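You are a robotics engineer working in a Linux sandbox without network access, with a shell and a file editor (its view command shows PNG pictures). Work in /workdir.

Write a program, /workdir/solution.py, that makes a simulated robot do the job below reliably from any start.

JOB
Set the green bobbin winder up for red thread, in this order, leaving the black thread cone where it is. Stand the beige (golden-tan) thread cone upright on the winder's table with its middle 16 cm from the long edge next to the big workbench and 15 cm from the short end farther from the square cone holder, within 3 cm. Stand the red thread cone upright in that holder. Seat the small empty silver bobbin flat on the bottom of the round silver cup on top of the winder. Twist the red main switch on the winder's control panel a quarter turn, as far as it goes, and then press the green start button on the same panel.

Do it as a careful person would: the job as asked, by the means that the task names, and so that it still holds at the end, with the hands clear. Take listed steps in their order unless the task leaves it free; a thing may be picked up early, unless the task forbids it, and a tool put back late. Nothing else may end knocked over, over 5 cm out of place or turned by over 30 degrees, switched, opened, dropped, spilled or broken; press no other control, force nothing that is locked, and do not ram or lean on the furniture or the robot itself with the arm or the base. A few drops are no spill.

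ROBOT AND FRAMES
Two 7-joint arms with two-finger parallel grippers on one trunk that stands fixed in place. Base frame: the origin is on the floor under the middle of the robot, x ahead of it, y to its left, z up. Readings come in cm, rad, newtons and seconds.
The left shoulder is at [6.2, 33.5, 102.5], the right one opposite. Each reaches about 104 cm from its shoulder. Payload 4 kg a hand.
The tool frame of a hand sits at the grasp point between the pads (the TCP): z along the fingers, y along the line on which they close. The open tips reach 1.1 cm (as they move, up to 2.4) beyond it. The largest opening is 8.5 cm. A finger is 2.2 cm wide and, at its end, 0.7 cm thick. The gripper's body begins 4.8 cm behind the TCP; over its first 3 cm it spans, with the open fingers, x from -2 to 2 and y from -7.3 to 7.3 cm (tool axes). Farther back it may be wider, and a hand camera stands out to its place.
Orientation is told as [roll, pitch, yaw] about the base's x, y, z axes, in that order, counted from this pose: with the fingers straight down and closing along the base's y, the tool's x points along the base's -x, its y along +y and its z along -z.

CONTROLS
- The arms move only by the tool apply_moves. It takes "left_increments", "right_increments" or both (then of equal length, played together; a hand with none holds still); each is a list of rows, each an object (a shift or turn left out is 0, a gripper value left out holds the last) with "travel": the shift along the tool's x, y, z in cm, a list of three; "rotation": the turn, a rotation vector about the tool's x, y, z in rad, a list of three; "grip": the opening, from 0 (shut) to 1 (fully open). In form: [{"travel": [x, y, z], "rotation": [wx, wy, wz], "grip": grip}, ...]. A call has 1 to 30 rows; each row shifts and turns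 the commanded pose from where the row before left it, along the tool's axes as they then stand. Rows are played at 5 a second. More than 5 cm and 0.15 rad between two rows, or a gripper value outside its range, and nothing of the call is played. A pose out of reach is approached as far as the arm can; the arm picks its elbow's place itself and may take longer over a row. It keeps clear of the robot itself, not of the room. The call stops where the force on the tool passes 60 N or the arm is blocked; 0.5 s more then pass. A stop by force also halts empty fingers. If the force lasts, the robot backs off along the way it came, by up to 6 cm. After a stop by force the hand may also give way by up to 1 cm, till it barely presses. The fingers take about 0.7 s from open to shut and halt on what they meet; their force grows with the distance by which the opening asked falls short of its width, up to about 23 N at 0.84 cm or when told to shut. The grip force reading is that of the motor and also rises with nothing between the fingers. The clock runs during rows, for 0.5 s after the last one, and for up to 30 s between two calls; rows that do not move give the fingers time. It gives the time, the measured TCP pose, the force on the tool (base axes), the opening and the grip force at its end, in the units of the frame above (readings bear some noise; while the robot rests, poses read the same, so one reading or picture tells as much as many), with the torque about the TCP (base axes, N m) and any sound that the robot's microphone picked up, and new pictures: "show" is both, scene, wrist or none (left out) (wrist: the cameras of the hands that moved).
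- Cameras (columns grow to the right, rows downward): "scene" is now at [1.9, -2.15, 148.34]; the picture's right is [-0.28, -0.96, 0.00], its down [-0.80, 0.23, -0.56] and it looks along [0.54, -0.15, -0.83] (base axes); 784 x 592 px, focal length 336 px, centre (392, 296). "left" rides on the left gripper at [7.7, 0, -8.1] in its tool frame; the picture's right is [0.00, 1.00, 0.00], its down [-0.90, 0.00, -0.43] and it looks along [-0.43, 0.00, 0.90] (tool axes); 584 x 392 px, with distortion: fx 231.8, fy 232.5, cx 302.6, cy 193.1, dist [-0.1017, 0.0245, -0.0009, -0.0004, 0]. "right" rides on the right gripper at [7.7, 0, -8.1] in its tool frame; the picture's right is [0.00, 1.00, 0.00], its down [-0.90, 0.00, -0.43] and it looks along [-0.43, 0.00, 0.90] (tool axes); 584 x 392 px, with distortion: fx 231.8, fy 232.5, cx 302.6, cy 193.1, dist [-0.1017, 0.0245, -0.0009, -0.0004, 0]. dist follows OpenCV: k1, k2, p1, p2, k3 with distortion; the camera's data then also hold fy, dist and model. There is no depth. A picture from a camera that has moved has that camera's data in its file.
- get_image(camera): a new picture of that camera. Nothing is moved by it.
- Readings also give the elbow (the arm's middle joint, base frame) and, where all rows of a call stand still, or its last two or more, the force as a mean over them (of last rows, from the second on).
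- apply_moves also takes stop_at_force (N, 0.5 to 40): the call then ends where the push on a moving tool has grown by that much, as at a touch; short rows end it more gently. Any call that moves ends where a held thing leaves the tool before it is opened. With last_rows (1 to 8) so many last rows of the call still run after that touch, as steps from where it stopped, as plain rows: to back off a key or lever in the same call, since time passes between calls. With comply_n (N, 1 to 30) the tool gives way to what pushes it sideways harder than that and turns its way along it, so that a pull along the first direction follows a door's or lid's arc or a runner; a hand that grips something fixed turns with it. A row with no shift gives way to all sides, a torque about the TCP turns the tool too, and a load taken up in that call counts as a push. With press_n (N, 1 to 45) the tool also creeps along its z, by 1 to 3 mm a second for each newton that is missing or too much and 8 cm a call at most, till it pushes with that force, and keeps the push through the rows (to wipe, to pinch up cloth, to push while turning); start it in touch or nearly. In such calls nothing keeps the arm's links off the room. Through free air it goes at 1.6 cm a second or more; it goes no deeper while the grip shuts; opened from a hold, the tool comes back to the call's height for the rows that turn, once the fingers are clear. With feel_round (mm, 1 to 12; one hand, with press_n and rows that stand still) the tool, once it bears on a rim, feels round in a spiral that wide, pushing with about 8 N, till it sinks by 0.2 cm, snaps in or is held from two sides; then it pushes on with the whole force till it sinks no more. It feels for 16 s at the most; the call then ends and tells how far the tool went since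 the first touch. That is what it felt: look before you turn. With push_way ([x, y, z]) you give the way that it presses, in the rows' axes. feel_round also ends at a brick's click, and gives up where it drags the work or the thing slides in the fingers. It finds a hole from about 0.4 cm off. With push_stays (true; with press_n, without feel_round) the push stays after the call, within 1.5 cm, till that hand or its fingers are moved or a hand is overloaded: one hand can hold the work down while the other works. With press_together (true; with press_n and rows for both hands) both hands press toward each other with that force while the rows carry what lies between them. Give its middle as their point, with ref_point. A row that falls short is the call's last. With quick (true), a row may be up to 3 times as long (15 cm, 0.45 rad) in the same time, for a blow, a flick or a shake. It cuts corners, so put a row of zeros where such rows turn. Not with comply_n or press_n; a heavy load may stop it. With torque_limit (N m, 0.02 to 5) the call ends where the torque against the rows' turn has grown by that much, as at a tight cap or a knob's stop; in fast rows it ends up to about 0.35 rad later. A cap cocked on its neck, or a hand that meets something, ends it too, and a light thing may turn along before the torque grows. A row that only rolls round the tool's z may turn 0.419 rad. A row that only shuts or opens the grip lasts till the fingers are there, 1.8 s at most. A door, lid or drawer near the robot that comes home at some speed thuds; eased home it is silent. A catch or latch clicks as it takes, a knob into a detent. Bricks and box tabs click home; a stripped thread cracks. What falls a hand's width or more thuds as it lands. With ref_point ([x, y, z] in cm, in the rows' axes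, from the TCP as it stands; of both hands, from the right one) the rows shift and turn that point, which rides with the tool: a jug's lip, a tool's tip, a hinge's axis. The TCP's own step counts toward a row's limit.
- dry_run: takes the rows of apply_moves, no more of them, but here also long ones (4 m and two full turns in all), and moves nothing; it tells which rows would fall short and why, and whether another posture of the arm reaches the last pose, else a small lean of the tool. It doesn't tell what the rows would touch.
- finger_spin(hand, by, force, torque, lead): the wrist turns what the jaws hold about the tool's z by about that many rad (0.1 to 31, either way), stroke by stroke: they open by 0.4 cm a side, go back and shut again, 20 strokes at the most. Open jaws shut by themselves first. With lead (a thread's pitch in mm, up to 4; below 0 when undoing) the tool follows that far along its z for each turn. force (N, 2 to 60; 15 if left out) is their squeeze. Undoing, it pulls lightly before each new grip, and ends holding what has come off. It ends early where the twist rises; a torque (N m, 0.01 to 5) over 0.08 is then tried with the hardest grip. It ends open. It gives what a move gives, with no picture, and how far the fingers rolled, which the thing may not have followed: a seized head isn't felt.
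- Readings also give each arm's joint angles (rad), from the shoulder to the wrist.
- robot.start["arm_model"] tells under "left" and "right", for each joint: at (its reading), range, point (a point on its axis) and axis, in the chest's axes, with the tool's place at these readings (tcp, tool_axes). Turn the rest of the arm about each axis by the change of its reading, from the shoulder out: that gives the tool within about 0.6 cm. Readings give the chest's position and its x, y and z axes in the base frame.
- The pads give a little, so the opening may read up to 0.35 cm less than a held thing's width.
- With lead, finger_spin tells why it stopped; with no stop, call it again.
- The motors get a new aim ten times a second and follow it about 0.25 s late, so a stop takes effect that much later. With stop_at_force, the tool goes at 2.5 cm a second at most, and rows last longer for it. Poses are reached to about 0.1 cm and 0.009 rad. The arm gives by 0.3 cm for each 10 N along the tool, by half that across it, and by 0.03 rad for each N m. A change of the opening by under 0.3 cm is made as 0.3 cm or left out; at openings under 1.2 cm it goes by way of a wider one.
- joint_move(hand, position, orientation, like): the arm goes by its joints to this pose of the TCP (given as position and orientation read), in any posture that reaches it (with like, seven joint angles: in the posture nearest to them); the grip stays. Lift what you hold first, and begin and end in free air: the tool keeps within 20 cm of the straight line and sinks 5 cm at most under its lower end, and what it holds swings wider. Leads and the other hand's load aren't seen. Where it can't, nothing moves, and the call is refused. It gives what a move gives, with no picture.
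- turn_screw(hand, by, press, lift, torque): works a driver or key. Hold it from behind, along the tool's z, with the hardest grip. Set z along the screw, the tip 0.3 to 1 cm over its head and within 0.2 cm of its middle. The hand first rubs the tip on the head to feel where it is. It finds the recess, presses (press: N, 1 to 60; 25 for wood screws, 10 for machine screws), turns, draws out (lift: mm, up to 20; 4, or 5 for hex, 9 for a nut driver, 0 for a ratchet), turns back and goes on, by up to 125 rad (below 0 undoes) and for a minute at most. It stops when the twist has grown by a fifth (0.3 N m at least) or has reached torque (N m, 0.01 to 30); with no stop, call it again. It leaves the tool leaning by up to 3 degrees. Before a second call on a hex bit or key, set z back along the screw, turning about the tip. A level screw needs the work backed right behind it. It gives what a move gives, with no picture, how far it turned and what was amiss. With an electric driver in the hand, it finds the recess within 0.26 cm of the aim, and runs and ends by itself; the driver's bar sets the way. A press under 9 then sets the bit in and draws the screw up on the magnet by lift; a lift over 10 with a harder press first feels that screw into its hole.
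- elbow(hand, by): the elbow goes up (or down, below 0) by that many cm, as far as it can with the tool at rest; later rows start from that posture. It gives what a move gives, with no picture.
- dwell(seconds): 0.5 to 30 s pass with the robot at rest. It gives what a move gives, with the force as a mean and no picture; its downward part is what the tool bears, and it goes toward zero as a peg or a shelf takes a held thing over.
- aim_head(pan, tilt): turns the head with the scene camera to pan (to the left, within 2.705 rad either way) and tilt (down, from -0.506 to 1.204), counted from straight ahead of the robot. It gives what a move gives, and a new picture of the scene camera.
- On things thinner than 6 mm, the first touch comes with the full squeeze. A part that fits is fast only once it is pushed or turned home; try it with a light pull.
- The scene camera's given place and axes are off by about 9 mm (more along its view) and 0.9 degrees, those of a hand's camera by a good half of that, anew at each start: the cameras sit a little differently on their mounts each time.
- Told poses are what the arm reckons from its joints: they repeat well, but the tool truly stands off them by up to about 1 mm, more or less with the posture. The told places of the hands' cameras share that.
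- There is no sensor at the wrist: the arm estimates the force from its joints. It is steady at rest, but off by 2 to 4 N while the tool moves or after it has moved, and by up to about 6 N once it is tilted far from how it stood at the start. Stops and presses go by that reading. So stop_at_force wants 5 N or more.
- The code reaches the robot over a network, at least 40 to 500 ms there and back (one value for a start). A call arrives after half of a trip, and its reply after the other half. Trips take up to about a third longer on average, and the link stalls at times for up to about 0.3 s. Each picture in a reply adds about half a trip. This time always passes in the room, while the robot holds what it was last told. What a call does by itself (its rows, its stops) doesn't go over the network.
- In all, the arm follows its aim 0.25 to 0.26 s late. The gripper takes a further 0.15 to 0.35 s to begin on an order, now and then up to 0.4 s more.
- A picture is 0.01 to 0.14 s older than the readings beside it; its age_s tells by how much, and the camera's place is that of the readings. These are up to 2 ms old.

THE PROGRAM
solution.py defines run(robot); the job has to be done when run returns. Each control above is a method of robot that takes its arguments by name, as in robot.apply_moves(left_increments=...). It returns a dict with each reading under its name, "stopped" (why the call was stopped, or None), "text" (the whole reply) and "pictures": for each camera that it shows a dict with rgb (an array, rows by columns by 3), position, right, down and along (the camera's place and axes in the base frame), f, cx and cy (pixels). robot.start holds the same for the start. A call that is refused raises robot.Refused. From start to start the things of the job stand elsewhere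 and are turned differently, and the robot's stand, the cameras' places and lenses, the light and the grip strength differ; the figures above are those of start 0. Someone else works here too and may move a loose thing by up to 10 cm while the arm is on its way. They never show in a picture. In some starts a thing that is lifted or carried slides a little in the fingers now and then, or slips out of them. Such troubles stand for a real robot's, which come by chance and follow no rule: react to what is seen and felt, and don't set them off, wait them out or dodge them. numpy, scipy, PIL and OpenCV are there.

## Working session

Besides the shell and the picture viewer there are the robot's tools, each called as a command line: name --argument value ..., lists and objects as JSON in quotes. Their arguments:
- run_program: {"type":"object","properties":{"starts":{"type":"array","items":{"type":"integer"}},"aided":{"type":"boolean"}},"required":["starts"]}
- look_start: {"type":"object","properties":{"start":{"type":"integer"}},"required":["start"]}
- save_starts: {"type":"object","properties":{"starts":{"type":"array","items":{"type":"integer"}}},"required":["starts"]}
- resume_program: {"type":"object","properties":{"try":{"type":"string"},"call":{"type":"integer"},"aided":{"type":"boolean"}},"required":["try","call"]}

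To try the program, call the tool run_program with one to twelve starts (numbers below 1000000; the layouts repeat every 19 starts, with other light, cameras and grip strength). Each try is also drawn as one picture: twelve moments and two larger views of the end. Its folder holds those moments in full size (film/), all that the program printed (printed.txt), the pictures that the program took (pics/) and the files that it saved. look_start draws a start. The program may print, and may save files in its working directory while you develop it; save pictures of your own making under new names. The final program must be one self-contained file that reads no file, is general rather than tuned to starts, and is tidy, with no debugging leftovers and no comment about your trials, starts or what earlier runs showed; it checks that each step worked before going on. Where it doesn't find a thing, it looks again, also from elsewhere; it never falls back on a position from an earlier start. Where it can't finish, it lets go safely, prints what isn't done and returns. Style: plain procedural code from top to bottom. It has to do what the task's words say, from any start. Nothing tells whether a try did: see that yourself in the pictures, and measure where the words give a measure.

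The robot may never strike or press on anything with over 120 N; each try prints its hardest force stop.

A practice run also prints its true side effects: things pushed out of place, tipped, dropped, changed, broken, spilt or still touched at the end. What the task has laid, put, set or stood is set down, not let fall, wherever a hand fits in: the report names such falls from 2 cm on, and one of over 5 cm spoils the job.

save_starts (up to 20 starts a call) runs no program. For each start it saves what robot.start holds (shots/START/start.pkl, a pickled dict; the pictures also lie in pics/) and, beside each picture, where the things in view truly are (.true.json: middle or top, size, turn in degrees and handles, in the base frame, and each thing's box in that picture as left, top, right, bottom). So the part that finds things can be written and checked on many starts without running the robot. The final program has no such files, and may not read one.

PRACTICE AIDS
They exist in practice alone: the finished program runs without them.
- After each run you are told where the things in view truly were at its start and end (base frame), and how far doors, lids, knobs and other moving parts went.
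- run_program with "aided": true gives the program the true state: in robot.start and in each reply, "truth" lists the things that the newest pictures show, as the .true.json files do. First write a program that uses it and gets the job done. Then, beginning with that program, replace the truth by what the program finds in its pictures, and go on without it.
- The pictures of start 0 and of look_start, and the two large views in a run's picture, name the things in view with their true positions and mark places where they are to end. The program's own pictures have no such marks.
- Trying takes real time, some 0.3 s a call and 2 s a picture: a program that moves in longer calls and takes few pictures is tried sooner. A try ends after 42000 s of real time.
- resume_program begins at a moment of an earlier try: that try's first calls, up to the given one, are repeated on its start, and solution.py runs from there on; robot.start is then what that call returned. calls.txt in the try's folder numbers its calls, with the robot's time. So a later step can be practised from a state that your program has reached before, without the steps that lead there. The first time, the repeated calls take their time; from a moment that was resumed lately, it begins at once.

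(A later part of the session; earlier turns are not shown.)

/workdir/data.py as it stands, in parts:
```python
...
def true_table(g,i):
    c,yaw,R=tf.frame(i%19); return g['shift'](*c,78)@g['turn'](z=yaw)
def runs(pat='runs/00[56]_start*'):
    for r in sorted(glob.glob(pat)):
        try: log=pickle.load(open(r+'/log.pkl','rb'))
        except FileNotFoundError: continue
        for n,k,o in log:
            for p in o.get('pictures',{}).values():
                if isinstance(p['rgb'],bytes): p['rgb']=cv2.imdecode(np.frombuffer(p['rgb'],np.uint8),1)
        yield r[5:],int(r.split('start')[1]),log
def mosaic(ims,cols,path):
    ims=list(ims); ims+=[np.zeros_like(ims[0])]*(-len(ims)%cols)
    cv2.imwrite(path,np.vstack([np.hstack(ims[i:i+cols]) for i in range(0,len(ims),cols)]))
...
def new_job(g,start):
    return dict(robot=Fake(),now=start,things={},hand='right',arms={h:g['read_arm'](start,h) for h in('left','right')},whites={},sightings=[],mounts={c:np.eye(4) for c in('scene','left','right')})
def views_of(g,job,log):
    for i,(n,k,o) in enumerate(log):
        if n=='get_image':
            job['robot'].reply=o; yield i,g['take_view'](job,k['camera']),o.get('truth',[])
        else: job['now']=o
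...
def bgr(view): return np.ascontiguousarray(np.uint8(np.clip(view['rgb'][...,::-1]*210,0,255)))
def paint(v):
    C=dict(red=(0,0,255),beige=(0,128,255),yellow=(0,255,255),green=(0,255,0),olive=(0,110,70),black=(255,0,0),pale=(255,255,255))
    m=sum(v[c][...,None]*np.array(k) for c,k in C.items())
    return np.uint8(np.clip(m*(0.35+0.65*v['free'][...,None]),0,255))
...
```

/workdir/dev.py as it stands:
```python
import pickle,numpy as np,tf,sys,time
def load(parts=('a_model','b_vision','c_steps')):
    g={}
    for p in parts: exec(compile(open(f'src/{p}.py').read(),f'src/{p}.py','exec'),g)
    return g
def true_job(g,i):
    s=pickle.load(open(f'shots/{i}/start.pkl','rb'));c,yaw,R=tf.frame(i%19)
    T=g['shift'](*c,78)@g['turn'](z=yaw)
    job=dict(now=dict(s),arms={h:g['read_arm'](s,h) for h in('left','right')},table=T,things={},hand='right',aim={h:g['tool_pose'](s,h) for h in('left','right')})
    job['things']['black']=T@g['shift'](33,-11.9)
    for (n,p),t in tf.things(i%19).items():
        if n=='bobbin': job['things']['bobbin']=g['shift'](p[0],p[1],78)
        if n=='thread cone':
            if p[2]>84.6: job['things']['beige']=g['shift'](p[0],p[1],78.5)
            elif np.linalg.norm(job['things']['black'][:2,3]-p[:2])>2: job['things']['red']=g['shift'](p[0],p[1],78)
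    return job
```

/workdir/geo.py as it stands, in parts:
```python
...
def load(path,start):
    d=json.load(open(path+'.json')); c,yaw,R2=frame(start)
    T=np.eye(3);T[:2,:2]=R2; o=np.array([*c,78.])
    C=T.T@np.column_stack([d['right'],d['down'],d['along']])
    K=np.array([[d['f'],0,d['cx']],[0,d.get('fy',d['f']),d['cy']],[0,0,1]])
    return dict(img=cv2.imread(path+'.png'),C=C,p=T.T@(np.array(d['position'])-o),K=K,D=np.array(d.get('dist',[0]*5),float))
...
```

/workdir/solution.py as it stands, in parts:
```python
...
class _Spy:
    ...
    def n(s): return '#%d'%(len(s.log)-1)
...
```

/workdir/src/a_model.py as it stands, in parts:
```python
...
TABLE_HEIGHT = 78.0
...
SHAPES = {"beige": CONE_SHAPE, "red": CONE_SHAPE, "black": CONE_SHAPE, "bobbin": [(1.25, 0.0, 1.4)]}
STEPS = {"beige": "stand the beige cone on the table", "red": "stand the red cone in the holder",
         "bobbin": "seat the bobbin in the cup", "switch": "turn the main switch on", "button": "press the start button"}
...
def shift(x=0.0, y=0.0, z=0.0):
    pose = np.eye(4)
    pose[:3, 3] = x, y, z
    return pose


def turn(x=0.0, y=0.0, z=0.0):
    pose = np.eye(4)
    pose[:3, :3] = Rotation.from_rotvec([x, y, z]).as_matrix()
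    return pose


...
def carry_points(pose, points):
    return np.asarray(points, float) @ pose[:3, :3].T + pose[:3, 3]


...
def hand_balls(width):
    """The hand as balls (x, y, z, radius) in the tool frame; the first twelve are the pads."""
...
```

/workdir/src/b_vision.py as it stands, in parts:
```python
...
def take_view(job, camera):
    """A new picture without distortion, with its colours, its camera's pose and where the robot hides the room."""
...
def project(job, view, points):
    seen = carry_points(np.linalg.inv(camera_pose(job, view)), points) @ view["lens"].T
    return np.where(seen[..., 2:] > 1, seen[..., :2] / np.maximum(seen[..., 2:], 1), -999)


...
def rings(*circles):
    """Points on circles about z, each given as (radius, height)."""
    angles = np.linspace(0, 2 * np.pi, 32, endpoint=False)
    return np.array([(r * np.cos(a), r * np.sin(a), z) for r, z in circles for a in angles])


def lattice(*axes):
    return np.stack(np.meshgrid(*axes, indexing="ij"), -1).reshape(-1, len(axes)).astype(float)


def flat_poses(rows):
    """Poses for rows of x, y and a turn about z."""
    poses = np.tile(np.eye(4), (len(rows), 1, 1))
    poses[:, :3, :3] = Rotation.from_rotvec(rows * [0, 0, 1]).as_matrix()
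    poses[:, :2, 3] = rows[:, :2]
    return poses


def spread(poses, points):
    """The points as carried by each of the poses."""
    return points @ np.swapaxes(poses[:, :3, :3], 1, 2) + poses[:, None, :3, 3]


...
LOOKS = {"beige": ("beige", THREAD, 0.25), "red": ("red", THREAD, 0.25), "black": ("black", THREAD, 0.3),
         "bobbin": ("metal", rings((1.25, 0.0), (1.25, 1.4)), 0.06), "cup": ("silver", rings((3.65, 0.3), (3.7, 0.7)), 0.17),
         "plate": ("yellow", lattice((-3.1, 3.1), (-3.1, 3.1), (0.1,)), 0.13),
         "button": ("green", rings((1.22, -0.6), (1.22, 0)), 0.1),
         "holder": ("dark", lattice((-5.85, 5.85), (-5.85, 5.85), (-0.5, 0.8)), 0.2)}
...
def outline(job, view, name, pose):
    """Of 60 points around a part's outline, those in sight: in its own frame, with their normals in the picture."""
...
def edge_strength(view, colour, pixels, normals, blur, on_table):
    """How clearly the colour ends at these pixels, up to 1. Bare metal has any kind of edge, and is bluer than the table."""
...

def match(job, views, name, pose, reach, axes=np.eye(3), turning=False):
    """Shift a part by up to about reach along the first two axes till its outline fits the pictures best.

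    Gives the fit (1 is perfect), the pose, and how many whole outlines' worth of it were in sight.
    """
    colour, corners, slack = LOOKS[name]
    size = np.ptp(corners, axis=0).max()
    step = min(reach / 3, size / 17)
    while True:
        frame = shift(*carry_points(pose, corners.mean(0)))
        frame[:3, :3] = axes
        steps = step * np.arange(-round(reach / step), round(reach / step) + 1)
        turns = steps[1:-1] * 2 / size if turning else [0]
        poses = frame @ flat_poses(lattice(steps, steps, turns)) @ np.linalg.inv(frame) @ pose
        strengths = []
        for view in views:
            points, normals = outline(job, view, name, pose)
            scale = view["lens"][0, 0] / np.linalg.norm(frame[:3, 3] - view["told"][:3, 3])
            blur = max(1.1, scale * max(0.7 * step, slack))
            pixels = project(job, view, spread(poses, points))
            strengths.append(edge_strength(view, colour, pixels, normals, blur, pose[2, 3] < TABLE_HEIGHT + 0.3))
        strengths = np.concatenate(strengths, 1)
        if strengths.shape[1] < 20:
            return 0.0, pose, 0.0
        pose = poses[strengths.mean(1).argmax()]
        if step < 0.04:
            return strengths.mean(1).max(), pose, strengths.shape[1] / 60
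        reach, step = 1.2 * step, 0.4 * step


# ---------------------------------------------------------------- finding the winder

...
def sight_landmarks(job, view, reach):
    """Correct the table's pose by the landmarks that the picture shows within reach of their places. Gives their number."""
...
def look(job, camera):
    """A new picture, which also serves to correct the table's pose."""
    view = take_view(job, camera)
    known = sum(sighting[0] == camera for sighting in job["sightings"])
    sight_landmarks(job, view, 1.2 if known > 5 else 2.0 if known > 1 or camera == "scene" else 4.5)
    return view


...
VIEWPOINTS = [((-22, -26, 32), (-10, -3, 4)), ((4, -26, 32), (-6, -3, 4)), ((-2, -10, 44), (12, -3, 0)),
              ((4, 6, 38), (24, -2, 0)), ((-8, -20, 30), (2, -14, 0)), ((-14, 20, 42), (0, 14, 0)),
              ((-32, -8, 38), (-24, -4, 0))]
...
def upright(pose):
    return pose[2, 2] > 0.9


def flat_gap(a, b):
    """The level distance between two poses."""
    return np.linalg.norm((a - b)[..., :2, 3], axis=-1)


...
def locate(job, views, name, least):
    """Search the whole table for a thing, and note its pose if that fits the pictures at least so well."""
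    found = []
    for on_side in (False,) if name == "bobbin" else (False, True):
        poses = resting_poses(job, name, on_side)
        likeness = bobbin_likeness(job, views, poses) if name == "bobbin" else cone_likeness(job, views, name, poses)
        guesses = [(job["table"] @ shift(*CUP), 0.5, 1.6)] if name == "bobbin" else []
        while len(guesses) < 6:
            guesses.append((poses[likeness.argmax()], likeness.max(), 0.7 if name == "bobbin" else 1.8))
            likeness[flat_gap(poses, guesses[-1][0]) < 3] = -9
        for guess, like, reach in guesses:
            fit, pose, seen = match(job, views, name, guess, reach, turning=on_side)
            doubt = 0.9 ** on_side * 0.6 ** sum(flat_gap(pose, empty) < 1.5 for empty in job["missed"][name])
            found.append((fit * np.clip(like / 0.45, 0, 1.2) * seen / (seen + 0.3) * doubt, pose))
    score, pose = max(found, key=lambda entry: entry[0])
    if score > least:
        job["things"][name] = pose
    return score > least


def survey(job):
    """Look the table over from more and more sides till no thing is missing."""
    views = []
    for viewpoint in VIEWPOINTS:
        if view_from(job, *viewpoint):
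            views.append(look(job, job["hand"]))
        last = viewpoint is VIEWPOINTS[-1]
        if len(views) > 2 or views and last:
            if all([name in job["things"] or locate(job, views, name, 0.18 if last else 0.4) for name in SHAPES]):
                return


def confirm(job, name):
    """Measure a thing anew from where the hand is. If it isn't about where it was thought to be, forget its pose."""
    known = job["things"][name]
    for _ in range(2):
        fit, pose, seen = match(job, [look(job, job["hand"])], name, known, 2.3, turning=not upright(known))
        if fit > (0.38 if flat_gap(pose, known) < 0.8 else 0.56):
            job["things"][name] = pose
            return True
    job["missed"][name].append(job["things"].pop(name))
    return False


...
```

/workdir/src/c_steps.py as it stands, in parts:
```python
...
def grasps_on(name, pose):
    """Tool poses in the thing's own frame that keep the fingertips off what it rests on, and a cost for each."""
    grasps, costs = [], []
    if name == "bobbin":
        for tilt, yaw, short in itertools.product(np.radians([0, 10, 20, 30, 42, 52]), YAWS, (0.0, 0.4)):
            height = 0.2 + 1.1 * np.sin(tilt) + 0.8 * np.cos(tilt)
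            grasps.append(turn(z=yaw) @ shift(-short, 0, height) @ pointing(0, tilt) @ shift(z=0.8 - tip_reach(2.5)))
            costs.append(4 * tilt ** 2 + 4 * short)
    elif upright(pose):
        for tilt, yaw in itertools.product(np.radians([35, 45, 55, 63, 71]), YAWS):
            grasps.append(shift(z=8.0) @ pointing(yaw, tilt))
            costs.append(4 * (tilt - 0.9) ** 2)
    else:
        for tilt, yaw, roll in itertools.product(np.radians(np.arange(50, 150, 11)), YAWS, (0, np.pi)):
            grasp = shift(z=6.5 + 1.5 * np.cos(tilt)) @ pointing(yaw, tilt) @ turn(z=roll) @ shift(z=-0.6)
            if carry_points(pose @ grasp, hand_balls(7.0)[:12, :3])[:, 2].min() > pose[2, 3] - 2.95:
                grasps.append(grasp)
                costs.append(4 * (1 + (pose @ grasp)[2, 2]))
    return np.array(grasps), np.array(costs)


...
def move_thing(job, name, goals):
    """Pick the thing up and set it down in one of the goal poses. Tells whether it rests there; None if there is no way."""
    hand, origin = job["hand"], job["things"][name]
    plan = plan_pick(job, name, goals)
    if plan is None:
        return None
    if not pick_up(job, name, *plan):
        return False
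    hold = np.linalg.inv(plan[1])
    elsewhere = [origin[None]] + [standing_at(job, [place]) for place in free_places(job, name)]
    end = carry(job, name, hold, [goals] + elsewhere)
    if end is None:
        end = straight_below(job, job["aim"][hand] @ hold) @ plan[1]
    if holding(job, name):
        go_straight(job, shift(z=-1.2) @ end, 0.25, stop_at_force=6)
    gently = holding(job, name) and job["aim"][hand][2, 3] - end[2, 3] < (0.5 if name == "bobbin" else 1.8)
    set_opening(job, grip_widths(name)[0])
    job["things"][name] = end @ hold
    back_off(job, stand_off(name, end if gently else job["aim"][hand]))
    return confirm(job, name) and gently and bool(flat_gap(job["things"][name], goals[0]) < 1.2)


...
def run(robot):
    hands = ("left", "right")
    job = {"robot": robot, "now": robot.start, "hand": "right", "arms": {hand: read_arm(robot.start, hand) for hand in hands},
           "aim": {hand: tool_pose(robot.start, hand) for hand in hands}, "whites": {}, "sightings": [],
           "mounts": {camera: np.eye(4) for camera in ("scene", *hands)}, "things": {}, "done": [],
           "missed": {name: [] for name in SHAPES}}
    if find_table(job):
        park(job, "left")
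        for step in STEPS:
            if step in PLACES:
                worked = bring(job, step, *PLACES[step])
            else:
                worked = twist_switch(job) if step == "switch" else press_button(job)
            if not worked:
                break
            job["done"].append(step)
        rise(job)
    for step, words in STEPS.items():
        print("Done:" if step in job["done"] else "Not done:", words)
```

```bash
cd /workdir; cat > src/z_dev.py <<'E'

import pickle as _pickle, time as _time
_run=run
class _Spy:
    def __init__(s,r): s.r=r; s.start=r.start; s.Refused=r.Refused; s.log=[('start',{},r.start)]; s.f=open('spy.txt','w'); s.truth=[]
    def __getattr__(s,n):
        def call(**k):
            try: o=getattr(s.r,n)(**k)
            except s.r.Refused as e:
                print(len(s.log),n,'REFUSED',str(e)[:150]); print(len(s.log),n,'REFUSED',e,file=s.f); raise
            c=dict(o); c['pictures']={a:{**p,'rgb':cv2.imencode('.png',p['rgb'])[1].tobytes()} for a,p in (o.get('pictures') or {}).items()}
            s.log.append((n,k,c))
            h='left' if 'left_increments' in k or k.get('hand')=='left' or k.get('camera')=='left' else 'right'
            ex={a:b for a,b in o.items() if not a.startswith(('left','right','chest','head','text','pictures','truth','time_s','stop'))}
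            rows=k.get(h+'_increments')
            if n=='get_image': s.truth=o.get('truth',[]); print('#%d image'%(len(s.log)-1),k['camera'],file=s.f)
            else:
                print(f"#{len(s.log)-1} {n[:5]} {h[0]}{len(rows) if rows else ''} t{o.get('time_s')} {o.get(h+'_position')} F{o.get(h+'_wrist_force')} w{o.get(h+'_width')} g{o.get(h+'_finger_force')}",(o.get('stopped') or '')[:90],ex or '',file=s.f,flush=True)
                if (o.get('stopped') and k.get('stop_at_force')!=6) or 'thud' in str(o.get('heard')): print('#%d'%(len(s.log)-1),(o.get('stopped') or '')[:70],o.get('heard',''))
            return o
        return call
def _trace(n):
    f=globals()[n]
    def w(job,*a,**k):
        o=f(job,*a,**k); s=job['robot']
        if n=='match': s.m=o; return o
        name=next((x for x in a if isinstance(x,str)),''); t=f"   {n} {name} -> {o if o is None or isinstance(o,(bool,np.bool_)) else '..'}"
        if n=='confirm': t+=f' fit {s.m[0]:.2f} seen {s.m[2]:.1f}'
        if n in('confirm','locate') and name in job['things']:
            P=job['things'][name]; c=carry_points(P,(0,0,.7 if name=='bobbin' else 6.4)); t+=f" at {carry_points(np.linalg.inv(job['table']),c).round(1)} up{P[2,2]:.0f}"
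            d=[np.linalg.norm(c-x['centre']) for x in s.truth if x['name']==('bobbin' if name=='bobbin' else 'thread cone')]
            if d: t+=f' err {min(d):.2f}'
        if n!='others_moved' or o: print(t,file=s.f,flush=True)
        if (n=='others_moved')==bool(o) or n=='make_way': print('#%d'%(len(s.log)-1),t.strip())
        return o
    globals()[n]=w
for _n in('match','confirm','locate','others_moved','move_thing','make_way','change_hands','switch_is_on','view_from','carry'): _trace(_n)
def run(robot):
    spy=_Spy(robot); t=_time.process_time()
    try: _run(spy)
    finally:
        _pickle.dump(spy.log,open('log.pkl','wb')); print('cpu',round(_time.process_time()-t))
E
python3 - <<'E'
s=open('/workdir/src/c_steps.py').read()
s=s.replace('''    for step, words in STEPS.items():
        print("Done:" if step in job["done"] else "Not done:", words)
''','''    left_over = [words for step, words in STEPS.items() if step not in job["done"]]
    print("Not done: " + "; ".join(left_over) if left_over else "All done")
''')
open('/workdir/src/c_steps.py','w').write(s)
E
cat > build.sh <<'E'
#!/bin/sh
# ./build.sh [extra parts]  e.g. ./build.sh src/z_dev.py
cd /workdir; cat src/a_model.py src/b_vision.py src/c_steps.py "$@" > solution.py; python3 -c "compile(open('solution.py').read(),'s','exec')"; wc -l solution.py
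E
chmod +x build.sh; ./build.sh src/z_dev.py
```

```text
1276 solution.py
```

run_program --starts '[0,9,18,7]' --aided true

```text
start 0: the program crashed; ended at 75 s after 48 calls; force stops 0; side effects: winder cone is still touched; picture: runs/007_start0/film.png
truly, at the start (base frame, cm): thread cone middle [36.0, 1.3, 84.9], turned 6.0 degrees; winder table top [66.5, -1.3, 78.0], turned -174.0 degrees; thread cone middle [86.5, -9.1, 84.4], turned 67.0 degrees; bobbin winder cone holder top [36.0, 1.3, 78.5], turned 6.0 degrees; bobbin middle [52.7, -20.3, 78.7], turned 79.0 degrees; bobbin winder cup top [71.8, -3.7, 81.6], turned 6.0 degrees; bobbin winder main switch middle [50.8, -11.6, 87.4], turned to -0.0 degrees (shut 0.0, open 90.0); bobbin winder start button middle [60.1, -9.6, 87.5], slid to -0.0 (shut 0.0, open 0.4); bobbin winder drive wheel middle [67.8, 6.9, 86.5], turned to -0.0 degrees (shut 0.0, open 360.0); bobbin winder turning cup middle [71.8, -3.7, 81.5], turned to 0.0 degrees (shut 0.0, open 360.0)
truly, at the end (base frame, cm): thread cone middle [90.8, 7.4, 91.3], turned -54.0 degrees; winder table top [66.5, -1.3, 78.0], turned -174.0 degrees; thread cone middle [86.5, -9.1, 84.4], turned 67.0 degrees; bobbin winder cone holder top [36.0, 1.3, 78.5], turned 6.0 degrees; bobbin middle [52.7, -20.3, 78.7], turned 79.0 degrees; bobbin winder cup top [71.8, -3.7, 81.6], turned 6.0 degrees; bobbin winder main switch middle [50.8, -11.6, 87.4], turned to -0.0 degrees (shut 0.0, open 90.0); bobbin winder start button middle [60.1, -9.6, 87.5], slid to -0.0 (shut 0.0, open 0.4); thread cone middle [100.6, -9.5, 84.4], turned 96.0 degrees; bobbin winder drive wheel middle [67.8, 6.9, 86.5], turned to -0.0 degrees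 (shut 0.0, open 360.0); bobbin winder turning cup middle [71.8, -3.7, 81.5], turned to 0.0 degrees (shut 0.0, open 360.0); lining scraps middle [38.9, 66.1, 92.5], turned 91.0 degrees; bagged pair middle [53.3, 63.7, 104.5], turned 76.0 degrees
truly, parts that move: bobbin winder main switch turns from 0 (shut) to 90 (open) degrees: -0 at the start, -0 to -0 on the way, -0 at the end; bobbin winder start button slides from 0 (shut) to 4 (open) mm: -0 at the start, -0 to -0 on the way, -0 at the end; bobbin winder drive wheel turns from 0 (shut) to 360 (open) degrees: -0 at the start, -0 to -0 on the way, -0 at the end; bobbin winder turning cup turns from 0 (shut) to 360 (open) degrees: 0 at the start, 0 to 0 on the way, 0 at the end
#20 locate black -> False at [ 32.9 -11.6   6.4] up1 err 14.08
#30 locate black -> False at [ 32.8 -11.6   6.4] up1 err 14.08
#33 locate black -> False at [ 32.8 -11.6   6.4] up1 err 14.08
#36 locate black -> False at [ 32.8 -11.6   6.4] up1 err 14.08
cpu 20
Traceback (most recent call last):
  File "solution.py", line 1274, in run
    try: _run(spy)
         ~~~~^^^^^
  File "solution.py", line 1226, in run
    worked = bring(job, step, *PLACES[step])
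  File "solution.py", line 1123, in bring
    placed = move_thing(job, name, standing_at(job, [spot]))
  File "solution.py", line 1259, in w
    o=f(job,*a,**k); s=job['robot']
  File "solution.py", line 1075, in move_thing
    end = carry(job, name, hold, [goals] + elsewhere)
  File "solution.py", line 1268, in w
    if (n=='others_moved')==bool(o) or n=='make_way': print('#%d'%(len(s.log)-1),t.strip())
                            ~~~~^^^
ValueError: The truth value of an array with more than one element is ambiguous. Use a.any() or a.all()

start 9: the program crashed; ended at 245 s after 140 calls; force stops 0; side effects: winder cone is still touched; picture: runs/007_start9/film.png
truly, at the start (base frame, cm): thread cone middle [41.9, -6.8, 84.9], turned 0.0 degrees; winder table top [71.9, -12.9, 78.0], turned 180.0 degrees; thread cone middle [94.1, -17.2, 84.4], turned 163.0 degrees; bobbin winder cone holder top [41.9, -6.8, 78.5], turned 0.0 degrees; bobbin middle [81.2, -28.1, 78.7], turned -166.0 degrees; bobbin winder cup top [76.9, -16.0, 81.6], turned 0.0 degrees; bobbin winder main switch middle [55.2, -21.3, 87.4], turned to -0.0 degrees (shut 0.0, open 90.0); bobbin winder start button middle [64.6, -20.5, 87.5], slid to -0.0 (shut 0.0, open 0.4); bobbin winder drive wheel middle [74.2, -5.0, 86.5], turned to -0.0 degrees (shut 0.0, open 360.0)
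truly, at the end (base frame, cm): thread cone middle [98.6, -6.1, 91.8], turned 9.0 degrees; winder table top [71.9, -12.9, 78.0], turned 180.0 degrees; thread cone middle [94.1, -17.2, 84.4], turned 163.0 degrees; bobbin winder cone holder top [41.9, -6.8, 78.5], turned 0.0 degrees; bobbin middle [81.2, -28.1, 78.7], turned -166.0 degrees; bobbin winder cup top [76.9, -16.0, 81.6], turned 0.0 degrees; bobbin winder main switch middle [55.2, -21.3, 87.4], turned to -0.0 degrees (shut 0.0, open 90.0); bobbin winder start button middle [64.6, -20.5, 87.5], slid to -0.0 (shut 0.0, open 0.4); thread cone middle [104.9, -25.1, 84.4], turned 90.0 degrees; bobbin winder drive wheel middle [74.2, -5.0, 86.5], turned to -0.0 degrees (shut 0.0, open 360.0); bobbin winder turning cup middle [76.9, -16.0, 81.5], turned to 0.0 degrees (shut 0.0, open 360.0); lining scraps middle [52.5, 57.3, 92.5], turned 84.0 degrees; bagged pair middle [66.5, 53.1, 104.5], turned 69.0 degrees; court shoe middle [56.7, 71.1, 94.1], turned 4.0 degrees; bagged pair middle [71.7, 42.4, 93.4], turned -21.0 degrees
truly, parts that move: bobbin winder main switch turns from 0 (shut) to 90 (open) degrees: -0 at the start, -0 to -0 on the way, -0 at the end; bobbin winder start button slides from 0 (shut) to 4 (open) mm: -0 at the start, -0 to -0 on the way, -0 at the end; bobbin winder drive wheel turns from 0 (shut) to 360 (open) degrees: -0 at the start, -0 to -0 on the way, -0 at the end; bobbin winder turning cup turns from 0 (shut) to 360 (open) degrees: 0 at the start, 0 to 0 on the way, 0 at the end
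#20 locate black -> False at [ 33.4 -11.6   6.4] up1 err 13.47
#28 stopped in row 2 (right hand): the held thing left the tool; the comma 
#28 carry beige -> None
#31 move_thing beige -> False
#34 locate black -> False at [ 33.4 -11.6   6.4] up1 err 13.47
#45 stopped in row 7 (right hand): the held thing left the tool; the comma 
#45 carry beige -> None
#49 confirm beige -> False fit 0.49 seen 1.0
#49 move_thing beige -> False
#60 locate beige -> False
#65 locate beige -> False
#76 locate black -> False at [ 33.4 -11.5   6.4] up1 err 13.47
#78 confirm beige -> False fit 0.22 seen 1.0
#78 move_thing beige -> False
#89 locate beige -> False
#92 locate beige -> False
#97 locate beige -> False
#102 locate beige -> False
#112 locate black -> False at [ 33.4 -11.5   6.4] up1 err 13.47
#122 locate black -> False at [ 33.4 -11.5   6.4] up1 err 13.47
cpu 47
Traceback (most recent call last):
  File "solution.py", line 1274, in run
    try: _run(spy)
         ~~~~^^^^^
  File "solution.py", line 1226, in run
    worked = bring(job, step, *PLACES[step])
  File "solution.py", line 1123, in bring
    placed = move_thing(job, name, standing_at(job, [spot]))
  File "solution.py", line 1259, in w
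    o=f(job,*a,**k); s=job['robot']
  File "solution.py", line 1075, in move_thing
    end = carry(job, name, hold, [goals] + elsewhere)
  File "solution.py", line 1268, in w
    if (n=='others_moved')==bool(o) or n=='make_way': print('#%d'%(len(s.log)-1),t.strip())
                            ~~~~^^^
ValueError: The truth value of an array with more than one element is ambiguous. Use a.any() or a.all()

start 18: the program crashed; ended at 78 s after 49 calls; force stops 0; side effects: winder cone is still touched; picture: runs/007_start18/film.png
truly, at the start (base frame, cm): thread cone middle [31.9, 3.6, 84.9], turned 2.0 degrees; winder table top [62.1, -1.2, 78.0], turned -178.0 degrees; thread cone middle [84.0, -7.7, 84.4], turned -167.0 degrees; bobbin winder cone holder top [31.9, 3.6, 78.5], turned 2.0 degrees; bobbin middle [47.8, -14.3, 78.7], turned -26.0 degrees; bobbin winder cup top [67.2, -4.0, 81.6], turned 2.0 degrees; bobbin winder main switch middle [45.8, -10.3, 87.4], turned to -0.0 degrees (shut 0.0, open 90.0); bobbin winder start button middle [55.1, -9.0, 87.5], slid to -0.0 (shut 0.0, open 0.4); bobbin winder drive wheel middle [64.1, 6.9, 86.5], turned to -0.0 degrees (shut 0.0, open 360.0); bobbin winder turning cup middle [67.2, -4.0, 81.5], turned to 0.0 degrees (shut 0.0, open 360.0); bagged pair middle [59.4, 54.1, 93.4], turned -18.0 degrees
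truly, at the end (base frame, cm): thread cone middle [86.8, 5.7, 91.0], turned 36.0 degrees; winder table top [62.1, -1.2, 78.0], turned -178.0 degrees; thread cone middle [84.0, -7.7, 84.4], turned -167.0 degrees; bobbin winder cone holder top [31.9, 3.6, 78.5], turned 2.0 degrees; bobbin middle [47.8, -14.3, 78.7], turned -26.0 degrees; bobbin winder main switch middle [45.8, -10.3, 87.4], turned to -0.0 degrees (shut 0.0, open 90.0); bobbin winder start button middle [55.1, -9.0, 87.5], slid to -0.0 (shut 0.0, open 0.4); thread cone middle [95.6, -11.8, 84.4], turned 92.0 degrees; bobbin winder drive wheel middle [64.1, 6.9, 86.5], turned to -0.0 degrees (shut 0.0, open 360.0); bobbin winder turning cup middle [67.2, -4.0, 81.5], turned to 0.0 degrees (shut 0.0, open 360.0); lining scraps middle [39.5, 68.1, 92.5], turned 87.0 degrees; court shoe middle [43.1, 82.1, 94.1], turned 7.0 degrees; bagged pair middle [53.7, 64.6, 104.5], turned 72.0 degrees; bagged pair middle [59.4, 54.1, 93.4], turned -18.0 degrees
truly, parts that move: bobbin winder main switch turns from 0 (shut) to 90 (open) degrees: -0 at the start, -0 to -0 on the way, -0 at the end; bobbin winder start button slides from 0 (shut) to 4 (open) mm: -0 at the start, -0 to -0 on the way, -0 at the end; bobbin winder drive wheel turns from 0 (shut) to 360 (open) degrees: -0 at the start, -0 to -0 on the way, -0 at the end; bobbin winder turning cup turns from 0 (shut) to 360 (open) degrees: 0 at the start, 0 to 0 on the way, 0 at the end
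#21 locate black -> False at [ 32.9 -11.5   6.4] up1 err 12.12
cpu 17
Traceback (most recent call last):
  File "solution.py", line 1274, in run
    try: _run(spy)
         ~~~~^^^^^
  File "solution.py", line 1226, in run
    worked = bring(job, step, *PLACES[step])
  File "solution.py", line 1123, in bring
    placed = move_thing(job, name, standing_at(job, [spot]))
  File "solution.py", line 1259, in w
    o=f(job,*a,**k); s=job['robot']
  File "solution.py", line 1075, in move_thing
    end = carry(job, name, hold, [goals] + elsewhere)
  File "solution.py", line 1268, in w
    if (n=='others_moved')==bool(o) or n=='make_way': print('#%d'%(len(s.log)-1),t.strip())
                            ~~~~^^^
ValueError: The truth value of an array with more than one element is ambiguous. Use a.any() or a.all()

start 7: the program crashed; ended at 58 s after 39 calls; force stops 0; side effects: winder cone is still touched; picture: runs/007_start7/film.png
truly, at the start (base frame, cm): thread cone middle [86.7, -16.5, 84.9], turned -131.0 degrees; winder table top [62.5, -35.2, 78.0], turned 49.0 degrees; thread cone middle [39.7, -45.5, 84.4], turned 75.0 degrees; bobbin winder cone holder top [86.7, -16.5, 78.5], turned -131.0 degrees; bobbin middle [52.2, -50.0, 78.7], turned -47.0 degrees; bobbin winder cup top [56.9, -37.0, 81.6], turned -131.0 degrees; bobbin winder main switch middle [67.1, -17.0, 87.4], turned to -0.0 degrees (shut 0.0, open 90.0); bobbin winder start button middle [61.6, -24.7, 87.5], slid to -0.0 (shut 0.0, open 0.4); thread cone middle [31.7, -52.1, 84.4], turned -41.0 degrees; nail box middle [82.5, 52.4, 92.7], turned -21.0 degrees; bobbin winder turning cup middle [56.9, -37.0, 81.5], turned to 0.0 degrees (shut 0.0, open 360.0)
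truly, at the end (base frame, cm): thread cone middle [50.1, -59.2, 91.2], turned -177.0 degrees; winder table top [62.5, -35.2, 78.0], turned 49.0 degrees; thread cone middle [39.7, -45.5, 84.4], turned 75.0 degrees; bobbin winder cone holder top [86.7, -16.5, 78.5], turned -131.0 degrees; bobbin winder cup top [56.9, -37.0, 81.6], turned -131.0 degrees; bobbin winder main switch middle [67.1, -17.0, 87.4], turned to -0.0 degrees (shut 0.0, open 90.0); bobbin winder start button middle [61.6, -24.7, 87.5], slid to -0.0 (shut 0.0, open 0.4); thread cone middle [31.7, -52.1, 84.4], turned -41.0 degrees; bobbin winder drive wheel middle [67.0, -42.1, 86.5], turned to -0.0 degrees (shut 0.0, open 360.0); bobbin winder turning cup middle [56.9, -37.0, 81.5], turned to 0.0 degrees (shut 0.0, open 360.0); nail box middle [82.5, 52.4, 92.7], turned -21.0 degrees
truly, parts that move: bobbin winder main switch turns from 0 (shut) to 90 (open) degrees: -0 at the start, -0 to -0 on the way, -0 at the end; bobbin winder start button slides from 0 (shut) to 4 (open) mm: -0 at the start, -0 to -0 on the way, -0 at the end; bobbin winder turning cup turns from 0 (shut) to 360 (open) degrees: 0 at the start, 0 to 0 on the way, 0 at the end; bobbin winder drive wheel turns from 0 (shut) to 360 (open) degrees: -0 at the start, -0 to -0 on the way, -0 at the end
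cpu 13
Traceback (most recent call last):
  File "solution.py", line 1274, in run
    try: _run(spy)
         ~~~~^^^^^
  File "solution.py", line 1226, in run
    worked = bring(job, step, *PLACES[step])
  File "solution.py", line 1123, in bring
    placed = move_thing(job, name, standing_at(job, [spot]))
  File "solution.py", line 1259, in w
    o=f(job,*a,**k); s=job['robot']
  File "solution.py", line 1075, in move_thing
    end = carry(job, name, hold, [goals] + elsewhere)
  File "solution.py", line 1268, in w
    if (n=='others_moved')==bool(o) or n=='make_way': print('#%d'%(len(s.log)-1),t.strip())
                            ~~~~^^^
ValueError: The truth value of an array with more than one element is ambiguous. Use a.any() or a.all()
```

```bash
cd /workdir; sed -i "s/if (n=='others_moved')==bool(o) or n=='make_way'/if ((n=='others_moved')==bool(np.any(o)) and not(n=='locate' and name in job['things'])) or n=='make_way'/" src/z_dev.py; grep -v "image" runs/007_start9/spy.txt | sed -n '16,75p' | cut -c1-170; cat > show.py <<'E'
from data import *
g=load(['a_model','b_vision']);globals().update(g)
want=list(map(int,sys.argv[2].split(',')));both=len(sys.argv)>3;ims=[]
for r,i,log in runs('runs/'+sys.argv[1]):
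    job=new_job(g,log[0][2]);job['table']=true_table(g,i)
    for k,(n,kw,o) in enumerate(log):
        if n!='get_image': job['now']=o;continue
        if k in want or kw['camera'] not in job['whites']:
            job['robot'].reply=o;v=take_view(job,kw['camera'])
        if k in want:
            for m in [bgr(v)]+[paint(v)]*both:
                if kw['camera']=='scene':
                    x,y=project(job,v,job['table'][:3,3]).astype(int);m=cv2.resize(m[y-130:y+140,x-202:x+203],(648,432))
                ims.append(cv2.putText(m,str(k),(5,25),0,.8,(255,0,255),2))
mosaic(ims,2 if both or len(ims)<5 else 3,'v/a.png')
E
python3 show.py 007_start9 49,78 p
```

```text
   locate black -> True at [ 33.4 -11.6   6.4] up1 err 13.47
   locate bobbin -> True at [  9.4 -14.7   0.7] up1 err 0.36
#15 joint r t31.3 [76.15, -6.22, 114.92] F[-1.4, -0.7, -2.6] w8.51 g0.1  
#16 joint r t33.8 [73.28, 2.24, 112.65] F[-1.0, 0.0, -2.7] w8.51 g0.1  
#17 joint r t36.3 [60.27, 2.75, 103.17] F[-2.9, 0.6, -1.2] w8.51 g0.1  
#18 joint r t38.8 [38.35, -3.37, 96.94] F[-3.0, -0.5, 1.9] w8.51 g0.0  
   locate black -> False at [ 33.4 -11.6   6.4] up1 err 13.47
   confirm beige -> True fit 0.93 seen 1.0 at [-30.    6.    6.9] up1 err 0.06
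#22 apply r1 t41.4 [38.52, -3.27, 96.95] F[-3.4, -0.6, 1.9] w8.51 g0.1  
#23 apply r3 t42.6 [40.19, -5.08, 91.67] F[-3.5, -0.1, -0.9] w8.51 g0.0  
   confirm beige -> True fit 0.97 seen 1.0 at [-30.1   6.1   6.9] up1 err 0.08
#25 apply r15 t46.6 [41.9, -6.8, 86.44] F[-5.3, 1.0, 1.0] w8.51 g0.1  
#26 apply r2 t48.7 [41.85, -6.67, 86.44] F[-5.1, 0.8, 1.5] w5.85 g42.9  
#27 apply r3 t49.8 [41.85, -6.73, 89.44] F[-3.7, -1.0, -2.5] w5.85 g43.1  
#28 apply r2 t51.5 [41.92, -6.67, 92.97] F[-2.2, -1.2, -1.2] w4.73 g0.1 stopped in row 2 (right hand): the held thing left the tool; the commanded pose is now the 
   carry beige -> None
#29 apply r2 t53.3 [41.92, -6.67, 92.98] F[-3.3, -0.6, -0.7] w8.51 g0.0  
#30 apply r6 t55.0 [38.36, -3.22, 103.48] F[-3.5, -1.1, -0.4] w8.51 g0.0  
   confirm beige -> True fit 0.88 seen 1.0 at [-30.    5.9   6.9] up1 err 0.12
   move_thing beige -> False
#32 joint r t57.4 [38.5, -3.42, 96.87] F[-3.4, 1.1, -0.5] w8.51 g0.0  
   locate black -> False at [ 33.4 -11.6   6.4] up1 err 13.47
   confirm beige -> True fit 0.93 seen 1.0 at [-30.    6.    6.9] up1 err 0.04
#36 apply r1 t60.0 [38.4, -3.43, 96.9] F[-3.7, 1.4, -1.2] w8.51 g0.1  
#37 apply r3 t61.1 [40.14, -5.11, 91.67] F[-2.5, 0.7, -0.3] w8.51 g0.1  
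   confirm beige -> True fit 0.95 seen 1.0 at [-30.1   6.1   6.9] up1 err 0.12
#39 apply r15 t65.2 [41.84, -6.76, 86.38] F[-2.9, -2.4, -0.1] w8.51 g0.1  
#40 apply r2 t67.2 [41.8, -6.74, 86.4] F[-3.5, -2.3, 0.4] w5.77 g42.5  
#41 apply r3 t68.4 [41.81, -6.77, 89.42] F[-2.4, -0.5, -1.2] w5.77 g41.8  
#42 apply r2 t69.8 [41.86, -6.83, 92.92] F[-2.9, -2.0, -3.4] w5.77 g42.7  
#45 apply r9 t72.8 [41.87, -19.28, 92.91] F[-2.8, -1.8, -0.3] w1.29 g1.6 stopped in row 7 (right hand): the held thing left the tool; the commanded pose is now the 
   carry beige -> None
#46 apply r2 t75.0 [41.89, -19.3, 92.9] F[-2.9, -1.7, -0.2] w8.51 g0.1  
#47 apply r6 t76.7 [37.97, -16.22, 103.38] F[-3.9, -0.3, -2.5] w8.51 g0.1  
   confirm beige -> False fit 0.49 seen 1.0
   move_thing beige -> False
#50 joint r t79.9 [47.75, -17.55, 99.73] F[-3.7, -1.8, -1.1] w8.51 g0.0  
#51 joint r t82.3 [59.95, -17.98, 96.77] F[-2.8, 1.1, 0.1] w8.51 g0.1  
#52 joint r t84.7 [65.28, -22.24, 95.33] F[-1.3, 0.9, -1.8] w8.51 g0.0  
#53 joint r t87.1 [62.12, -28.76, 95.53] F[-1.5, 0.4, -3.6] w8.51 g0.0  
#54 joint r t89.5 [51.45, -35.87, 99.38] F[-0.6, 0.6, -2.7] w8.51 g0.1  
   view_from  -> True
#56 joint r t93.2 [63.94, -37.62, 99.26] F[-0.3, 0.7, -1.0] w8.51 g0.1  
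   view_from  -> True
#58 joint r t96.1 [67.6, -26.81, 98.28] F[-2.2, -0.2, -1.5] w8.51 g0.1  
#59 joint r t98.5 [68.9, -23.41, 110.89] F[-2.4, 1.2, -0.7] w8.51 g0.1  
   view_from  -> True
   locate beige -> False
#61 joint r t101.8 [81.44, -14.23, 120.96] F[-3.2, 0.1, -2.0] w8.51 g0.0  
#62 joint r t104.1 [86.81, -12.11, 125.93] F[-4.1, 1.7, -1.6] w8.51 g0.0  
#63 joint r t106.2 [85.84, -12.02, 119.5] F[-3.4, 0.2, -1.5] w8.51 g0.2  
#64 joint r t108.3 [76.74, -7.22, 104.86] F[-3.4, -0.2, -0.7] w8.51 g0.0  
   view_from  -> True
   locate beige -> False
#66 joint r t111.6 [84.59, -19.15, 110.98] F[-2.4, 2.4, -3.8] w8.51 g0.0  
#67 joint r t113.6 [85.2, -26.86, 111.11] F[-1.5, 0.2, -3.5] w8.51 g0.0  
#68 joint r t115.5 [78.35, -31.54, 104.75] F[-1.3, -1.7, -1.5] w8.51 g0.0  
#69 joint r t117.6 [63.16, -33.27, 96.85] F[-2.9, -2.4, -1.4] w8.51 g0.0  
   view_from  -> True
   locate beige -> True at [-33.4  -1.7   2.9] up-0 err 5.85
```

View /workdir/v/a.png

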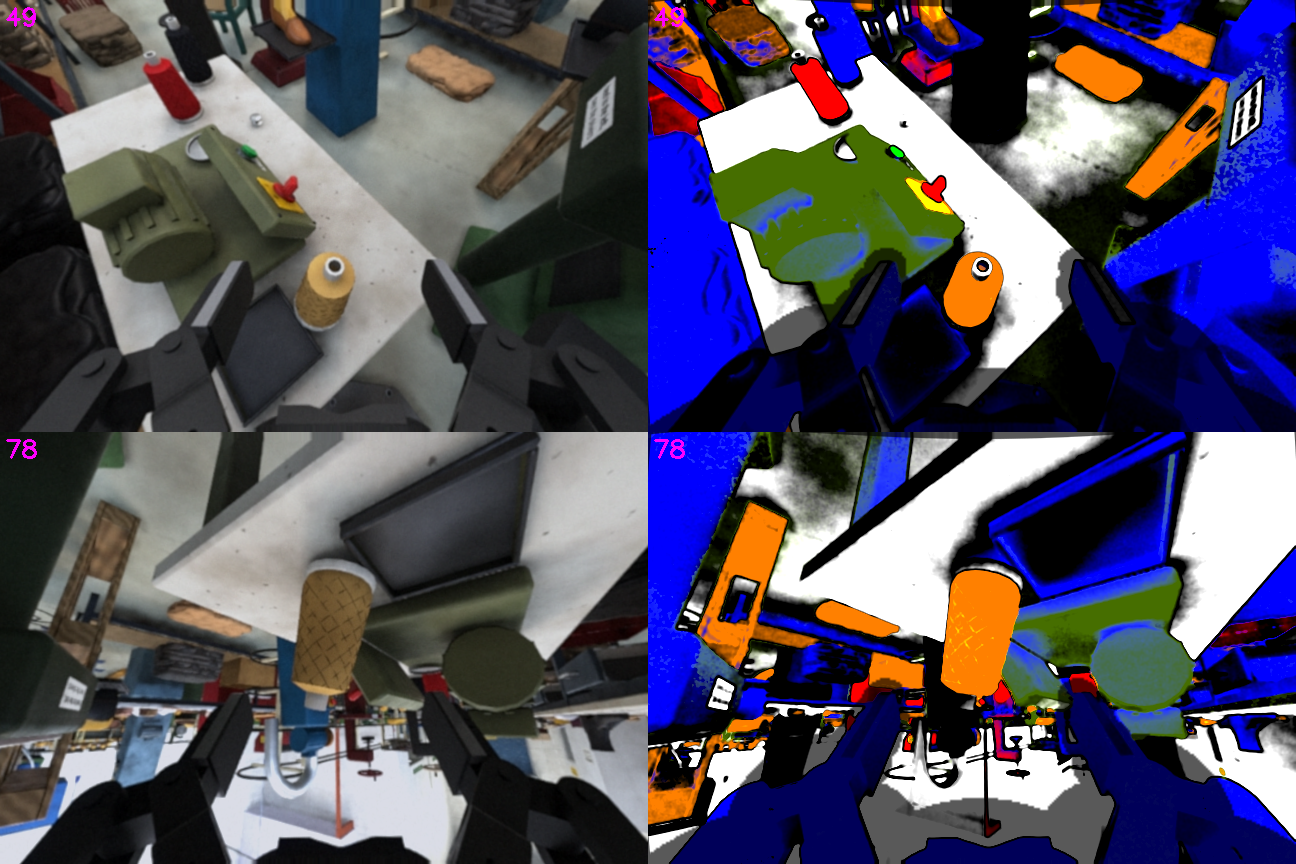

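```bash
cd /workdir; python3 - <<'E'
s=open('src/b_vision.py').read()
a=s.index('def match(');b=s.index('# ---------------------------------------------------------------- finding the winder')
s=s[:a]+'''def middle_of(name, pose):
    return carry_points(pose, LOOKS[name][1].mean(0))


def best_nudge(job, views, name, pose, axes, nudges, step):
    """Try nudges, about step apart and given in these axes at the part's middle, for the best fit of its outline.

    Gives the fit (1 is perfect), the new pose, and how many whole outlines' worth of the part are in sight.
    """
    colour, _, slack = LOOKS[name]
    frame = shift(*middle_of(name, pose))
    frame[:3, :3] = axes
    poses, strengths = frame @ nudges @ np.linalg.inv(frame) @ pose, []
    for view in views:
        points, normals = outline(job, view, name, pose)
        scale = view["lens"][0, 0] / np.linalg.norm(frame[:3, 3] - view["told"][:3, 3])
        strengths.append(edge_strength(view, colour, project(job, view, spread(poses, points)), normals,
                                       max(1.1, scale * max(0.7 * step, slack)), pose[2, 3] < TABLE_HEIGHT + 0.3))
    strengths = np.concatenate(strengths, 1)
    if strengths.shape[1] < 20:
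        return 0.0, pose, 0.0
    return strengths.mean(1).max(), poses[strengths.mean(1).argmax()], strengths.shape[1] / 60


def match(job, views, name, pose, reach, axes=np.eye(3), turning=False):
    """Slide a part along the first two axes, by up to about reach, till its outline fits the pictures best."""
    size = np.ptp(LOOKS[name][1], axis=0).max()
    step = min(reach / 3, size / 17)
    while True:
        steps = step * np.arange(-round(reach / step), round(reach / step) + 1)
        nudges = flat_poses(lattice(steps, steps, steps[1:-1] * 2 / size if turning else [0]))
        fit, pose, seen = best_nudge(job, views, name, pose, axes, nudges, step)
        if step < 0.04 or not seen:
            return fit, pose, seen
        reach, step = 1.2 * step, 0.4 * step


def match_thing(job, views, name, pose, reach):
    """Match a loose thing. A cone may also lean on something, if that fits clearly better."""
    flat = free = match(job, views, name, pose, reach, turning=not upright(pose))
    if name != "bobbin" and 0.2 < flat[0] < 0.8:
        for step in (0.6, 0.5, 0.4, 0.3, 0.25, 0.2, 0.15, 0.1):
            nudges = np.array([shift(*row[:3]) @ turn(*row[3:] / 5) for row in step * lattice(*[(-1, 0, 1)] * 5)])
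            free = best_nudge(job, views, name, free[1], free[1][:3, :3], nudges, step)
    floor = carry_points(free[1], rings((3.5, 0), (2.5, 10.8)))[:, 2].min() - TABLE_HEIGHT
    return free if free[0] > max(flat[0] + 0.15, 0.55) and -0.6 < floor < 4.2 else flat


'''+s[b:]
s=s.replace('fit, pose, seen = match(job, views, name, guess, reach, turning=on_side)','fit, pose, seen = match_thing(job, views, name, guess, reach)')
s=s.replace('match(job, [look(job, job["hand"])], name, known, 2.3, turning=not upright(known))','match_thing(job, [look(job, job["hand"])], name, known, 2.3)')
s=s.replace('''        last = viewpoint is VIEWPOINTS[-1]
        if len(views) > 2 or views and last:
            if all([name in job["things"] or locate(job, views, name, 0.18 if last else 0.4) for name in SHAPES]):
                return
''','''        last = viewpoint is VIEWPOINTS[-1]
        if len(views) > 2 or views and last:
            overview = [look(job, "scene")]
            for name in [name for name in SHAPES if name not in job["things"]]:
                locate(job, views + overview * (name in ("beige", "red")), name, 0.18 if last else 0.4)
            if len(job["things"]) == len(SHAPES):
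                return
''')
open('src/b_vision.py','w').write(s)
s=open('src/c_steps.py').read()
s=s.replace('''            if carry_points(pose @ grasp, hand_balls(7.0)[:12, :3])[:, 2].min() > pose[2, 3] - 2.95:
''','''            lowest = carry_points(pose @ grasp, hand_balls(7.0)[:12, :3])[:, 2].min() - 0.55
            if (pose @ grasp)[2, 2] < -0.5 and lowest > max(TABLE_HEIGHT, pose[2, 3] - 4):
''')
open('src/c_steps.py','w').write(s)
E
cat > v8.py <<'E'
from data import *
g=load(['a_model','b_vision']);globals().update(g)
for r,i,log in runs('runs/007_start9'):
    job=new_job(g,log[0][2]);T=job['table']=true_table(g,i);job['missed']={n:[] for n in SHAPES};V={};TR={}
    for k,v,tr in views_of(g,job,log):
        if k>80:break
        sight_landmarks(job,v,1.5);V[k]=v;TR[k]=tr
    print([(k,v['camera']) for k,v in V.items()]);print([t for t in TR[49] if t['name']=='thread cone'][0])
    def d(o): return f"{o[0]:.2f} {o[2]:.1f} {carry_points(o[1],(0,0,6.4)).round(1)} tilt {np.degrees(np.arccos(min(1,o[1][2,2]))):.0f}"
    for k in(49,78):
        print(d(match(job,[V[k]],'beige',shift(41.87,-19.3,78),2.3)),'|',d(match_thing(job,[V[k]],'beige',shift(41.87,-19.3,78),2.3)))
    t=time.time();print(locate(job,[V[k] for k in(55,57,60)],'beige',.4),d((0,job['things']['beige'],0)),time.time()-t)
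for r,i,log in runs('runs/006_start18'):
    job=new_job(g,log[0][2]);T=job['table']=true_table(g,i);job['missed']={n:[] for n in SHAPES};V={};TR={}
    for k,v,tr in views_of(g,job,log):
        sight_landmarks(job,v,1.5);V[k]=v;TR[k]=tr
    ks=list(V)[-3:];print([(t['centre'],t['tilt']) for t in TR[ks[-1]] if t['name']=='thread cone'])
    for n in SHAPES: print(n,locate(job,[V[k] for k in ks],n,.4),d((0,job['things'].get(n,np.eye(4)),0)))
E
OMP_NUM_THREADS=1 python3 v8.py; ./build.sh src/z_dev.py
```

```text
[(1, 'scene'), (9, 'right'), (11, 'right'), (14, 'right'), (19, 'right'), (20, 'scene'), (21, 'right'), (24, 'right'), (31, 'right'), (33, 'right'), (34, 'scene'), (35, 'right'), (38, 'right'), (43, 'right'), (44, 'scene'), (48, 'right'), (49, 'right'), (55, 'right'), (57, 'right'), (60, 'right'), (65, 'right'), (70, 'right'), (75, 'right'), (76, 'scene'), (77, 'right'), (78, 'right')]
{'name': 'thread cone', 'centre': [41.6, -17.3, 85.0], 'size': [7.2, 6.8, 12.8], 'yaw': -33.0, 'tilt': 14, 'foot_top_z': [77.6, 92.4]}
0.49 1.0 [ 41.8 -18.3  84.4] tilt 0 | 0.96 1.0 [ 41.5 -17.3  85.5] tilt 13
0.42 1.0 [ 42.2 -17.2  84.4] tilt 0 | 0.90 1.0 [ 41.  -16.8  85.3] tilt 10
True 0.00 0.0 [ 41.8 -17.5  85.4] tilt 14 1.4451417922973633
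[([86.9, 5.6, 84.4], 0), ([87.4, -7.2, 80.8], 95)]
beige True 0.00 0.0 [86.8  5.6 84.4] tilt 0
red True 0.00 0.0 [87.  -7.1 80.9] tilt 95
black True 0.00 0.0 [ 95.5 -11.5  84.4] tilt 0
bobbin True 0.00 0.0 [ 48.  -14.   84.4] tilt 0
1298 solution.py
```

```bash
cd /workdir; python3 - <<'E'
s=open('src/c_steps.py').read()
s=s.replace('''    return confirm(job, name) and gently and bool(flat_gap(job["things"][name], goals[0]) < 1.2)
''','''    if not confirm(job, name) or not gently:
        return False
    return bool(flat_gap(job["things"][name], goals[0]) < 1.3 and job["things"][name][:3, 2] @ goals[0][:3, 2] > 0.99)
''')
open('src/c_steps.py','w').write(s)
E
./build.sh src/z_dev.py
```

```text
1300 solution.py
```

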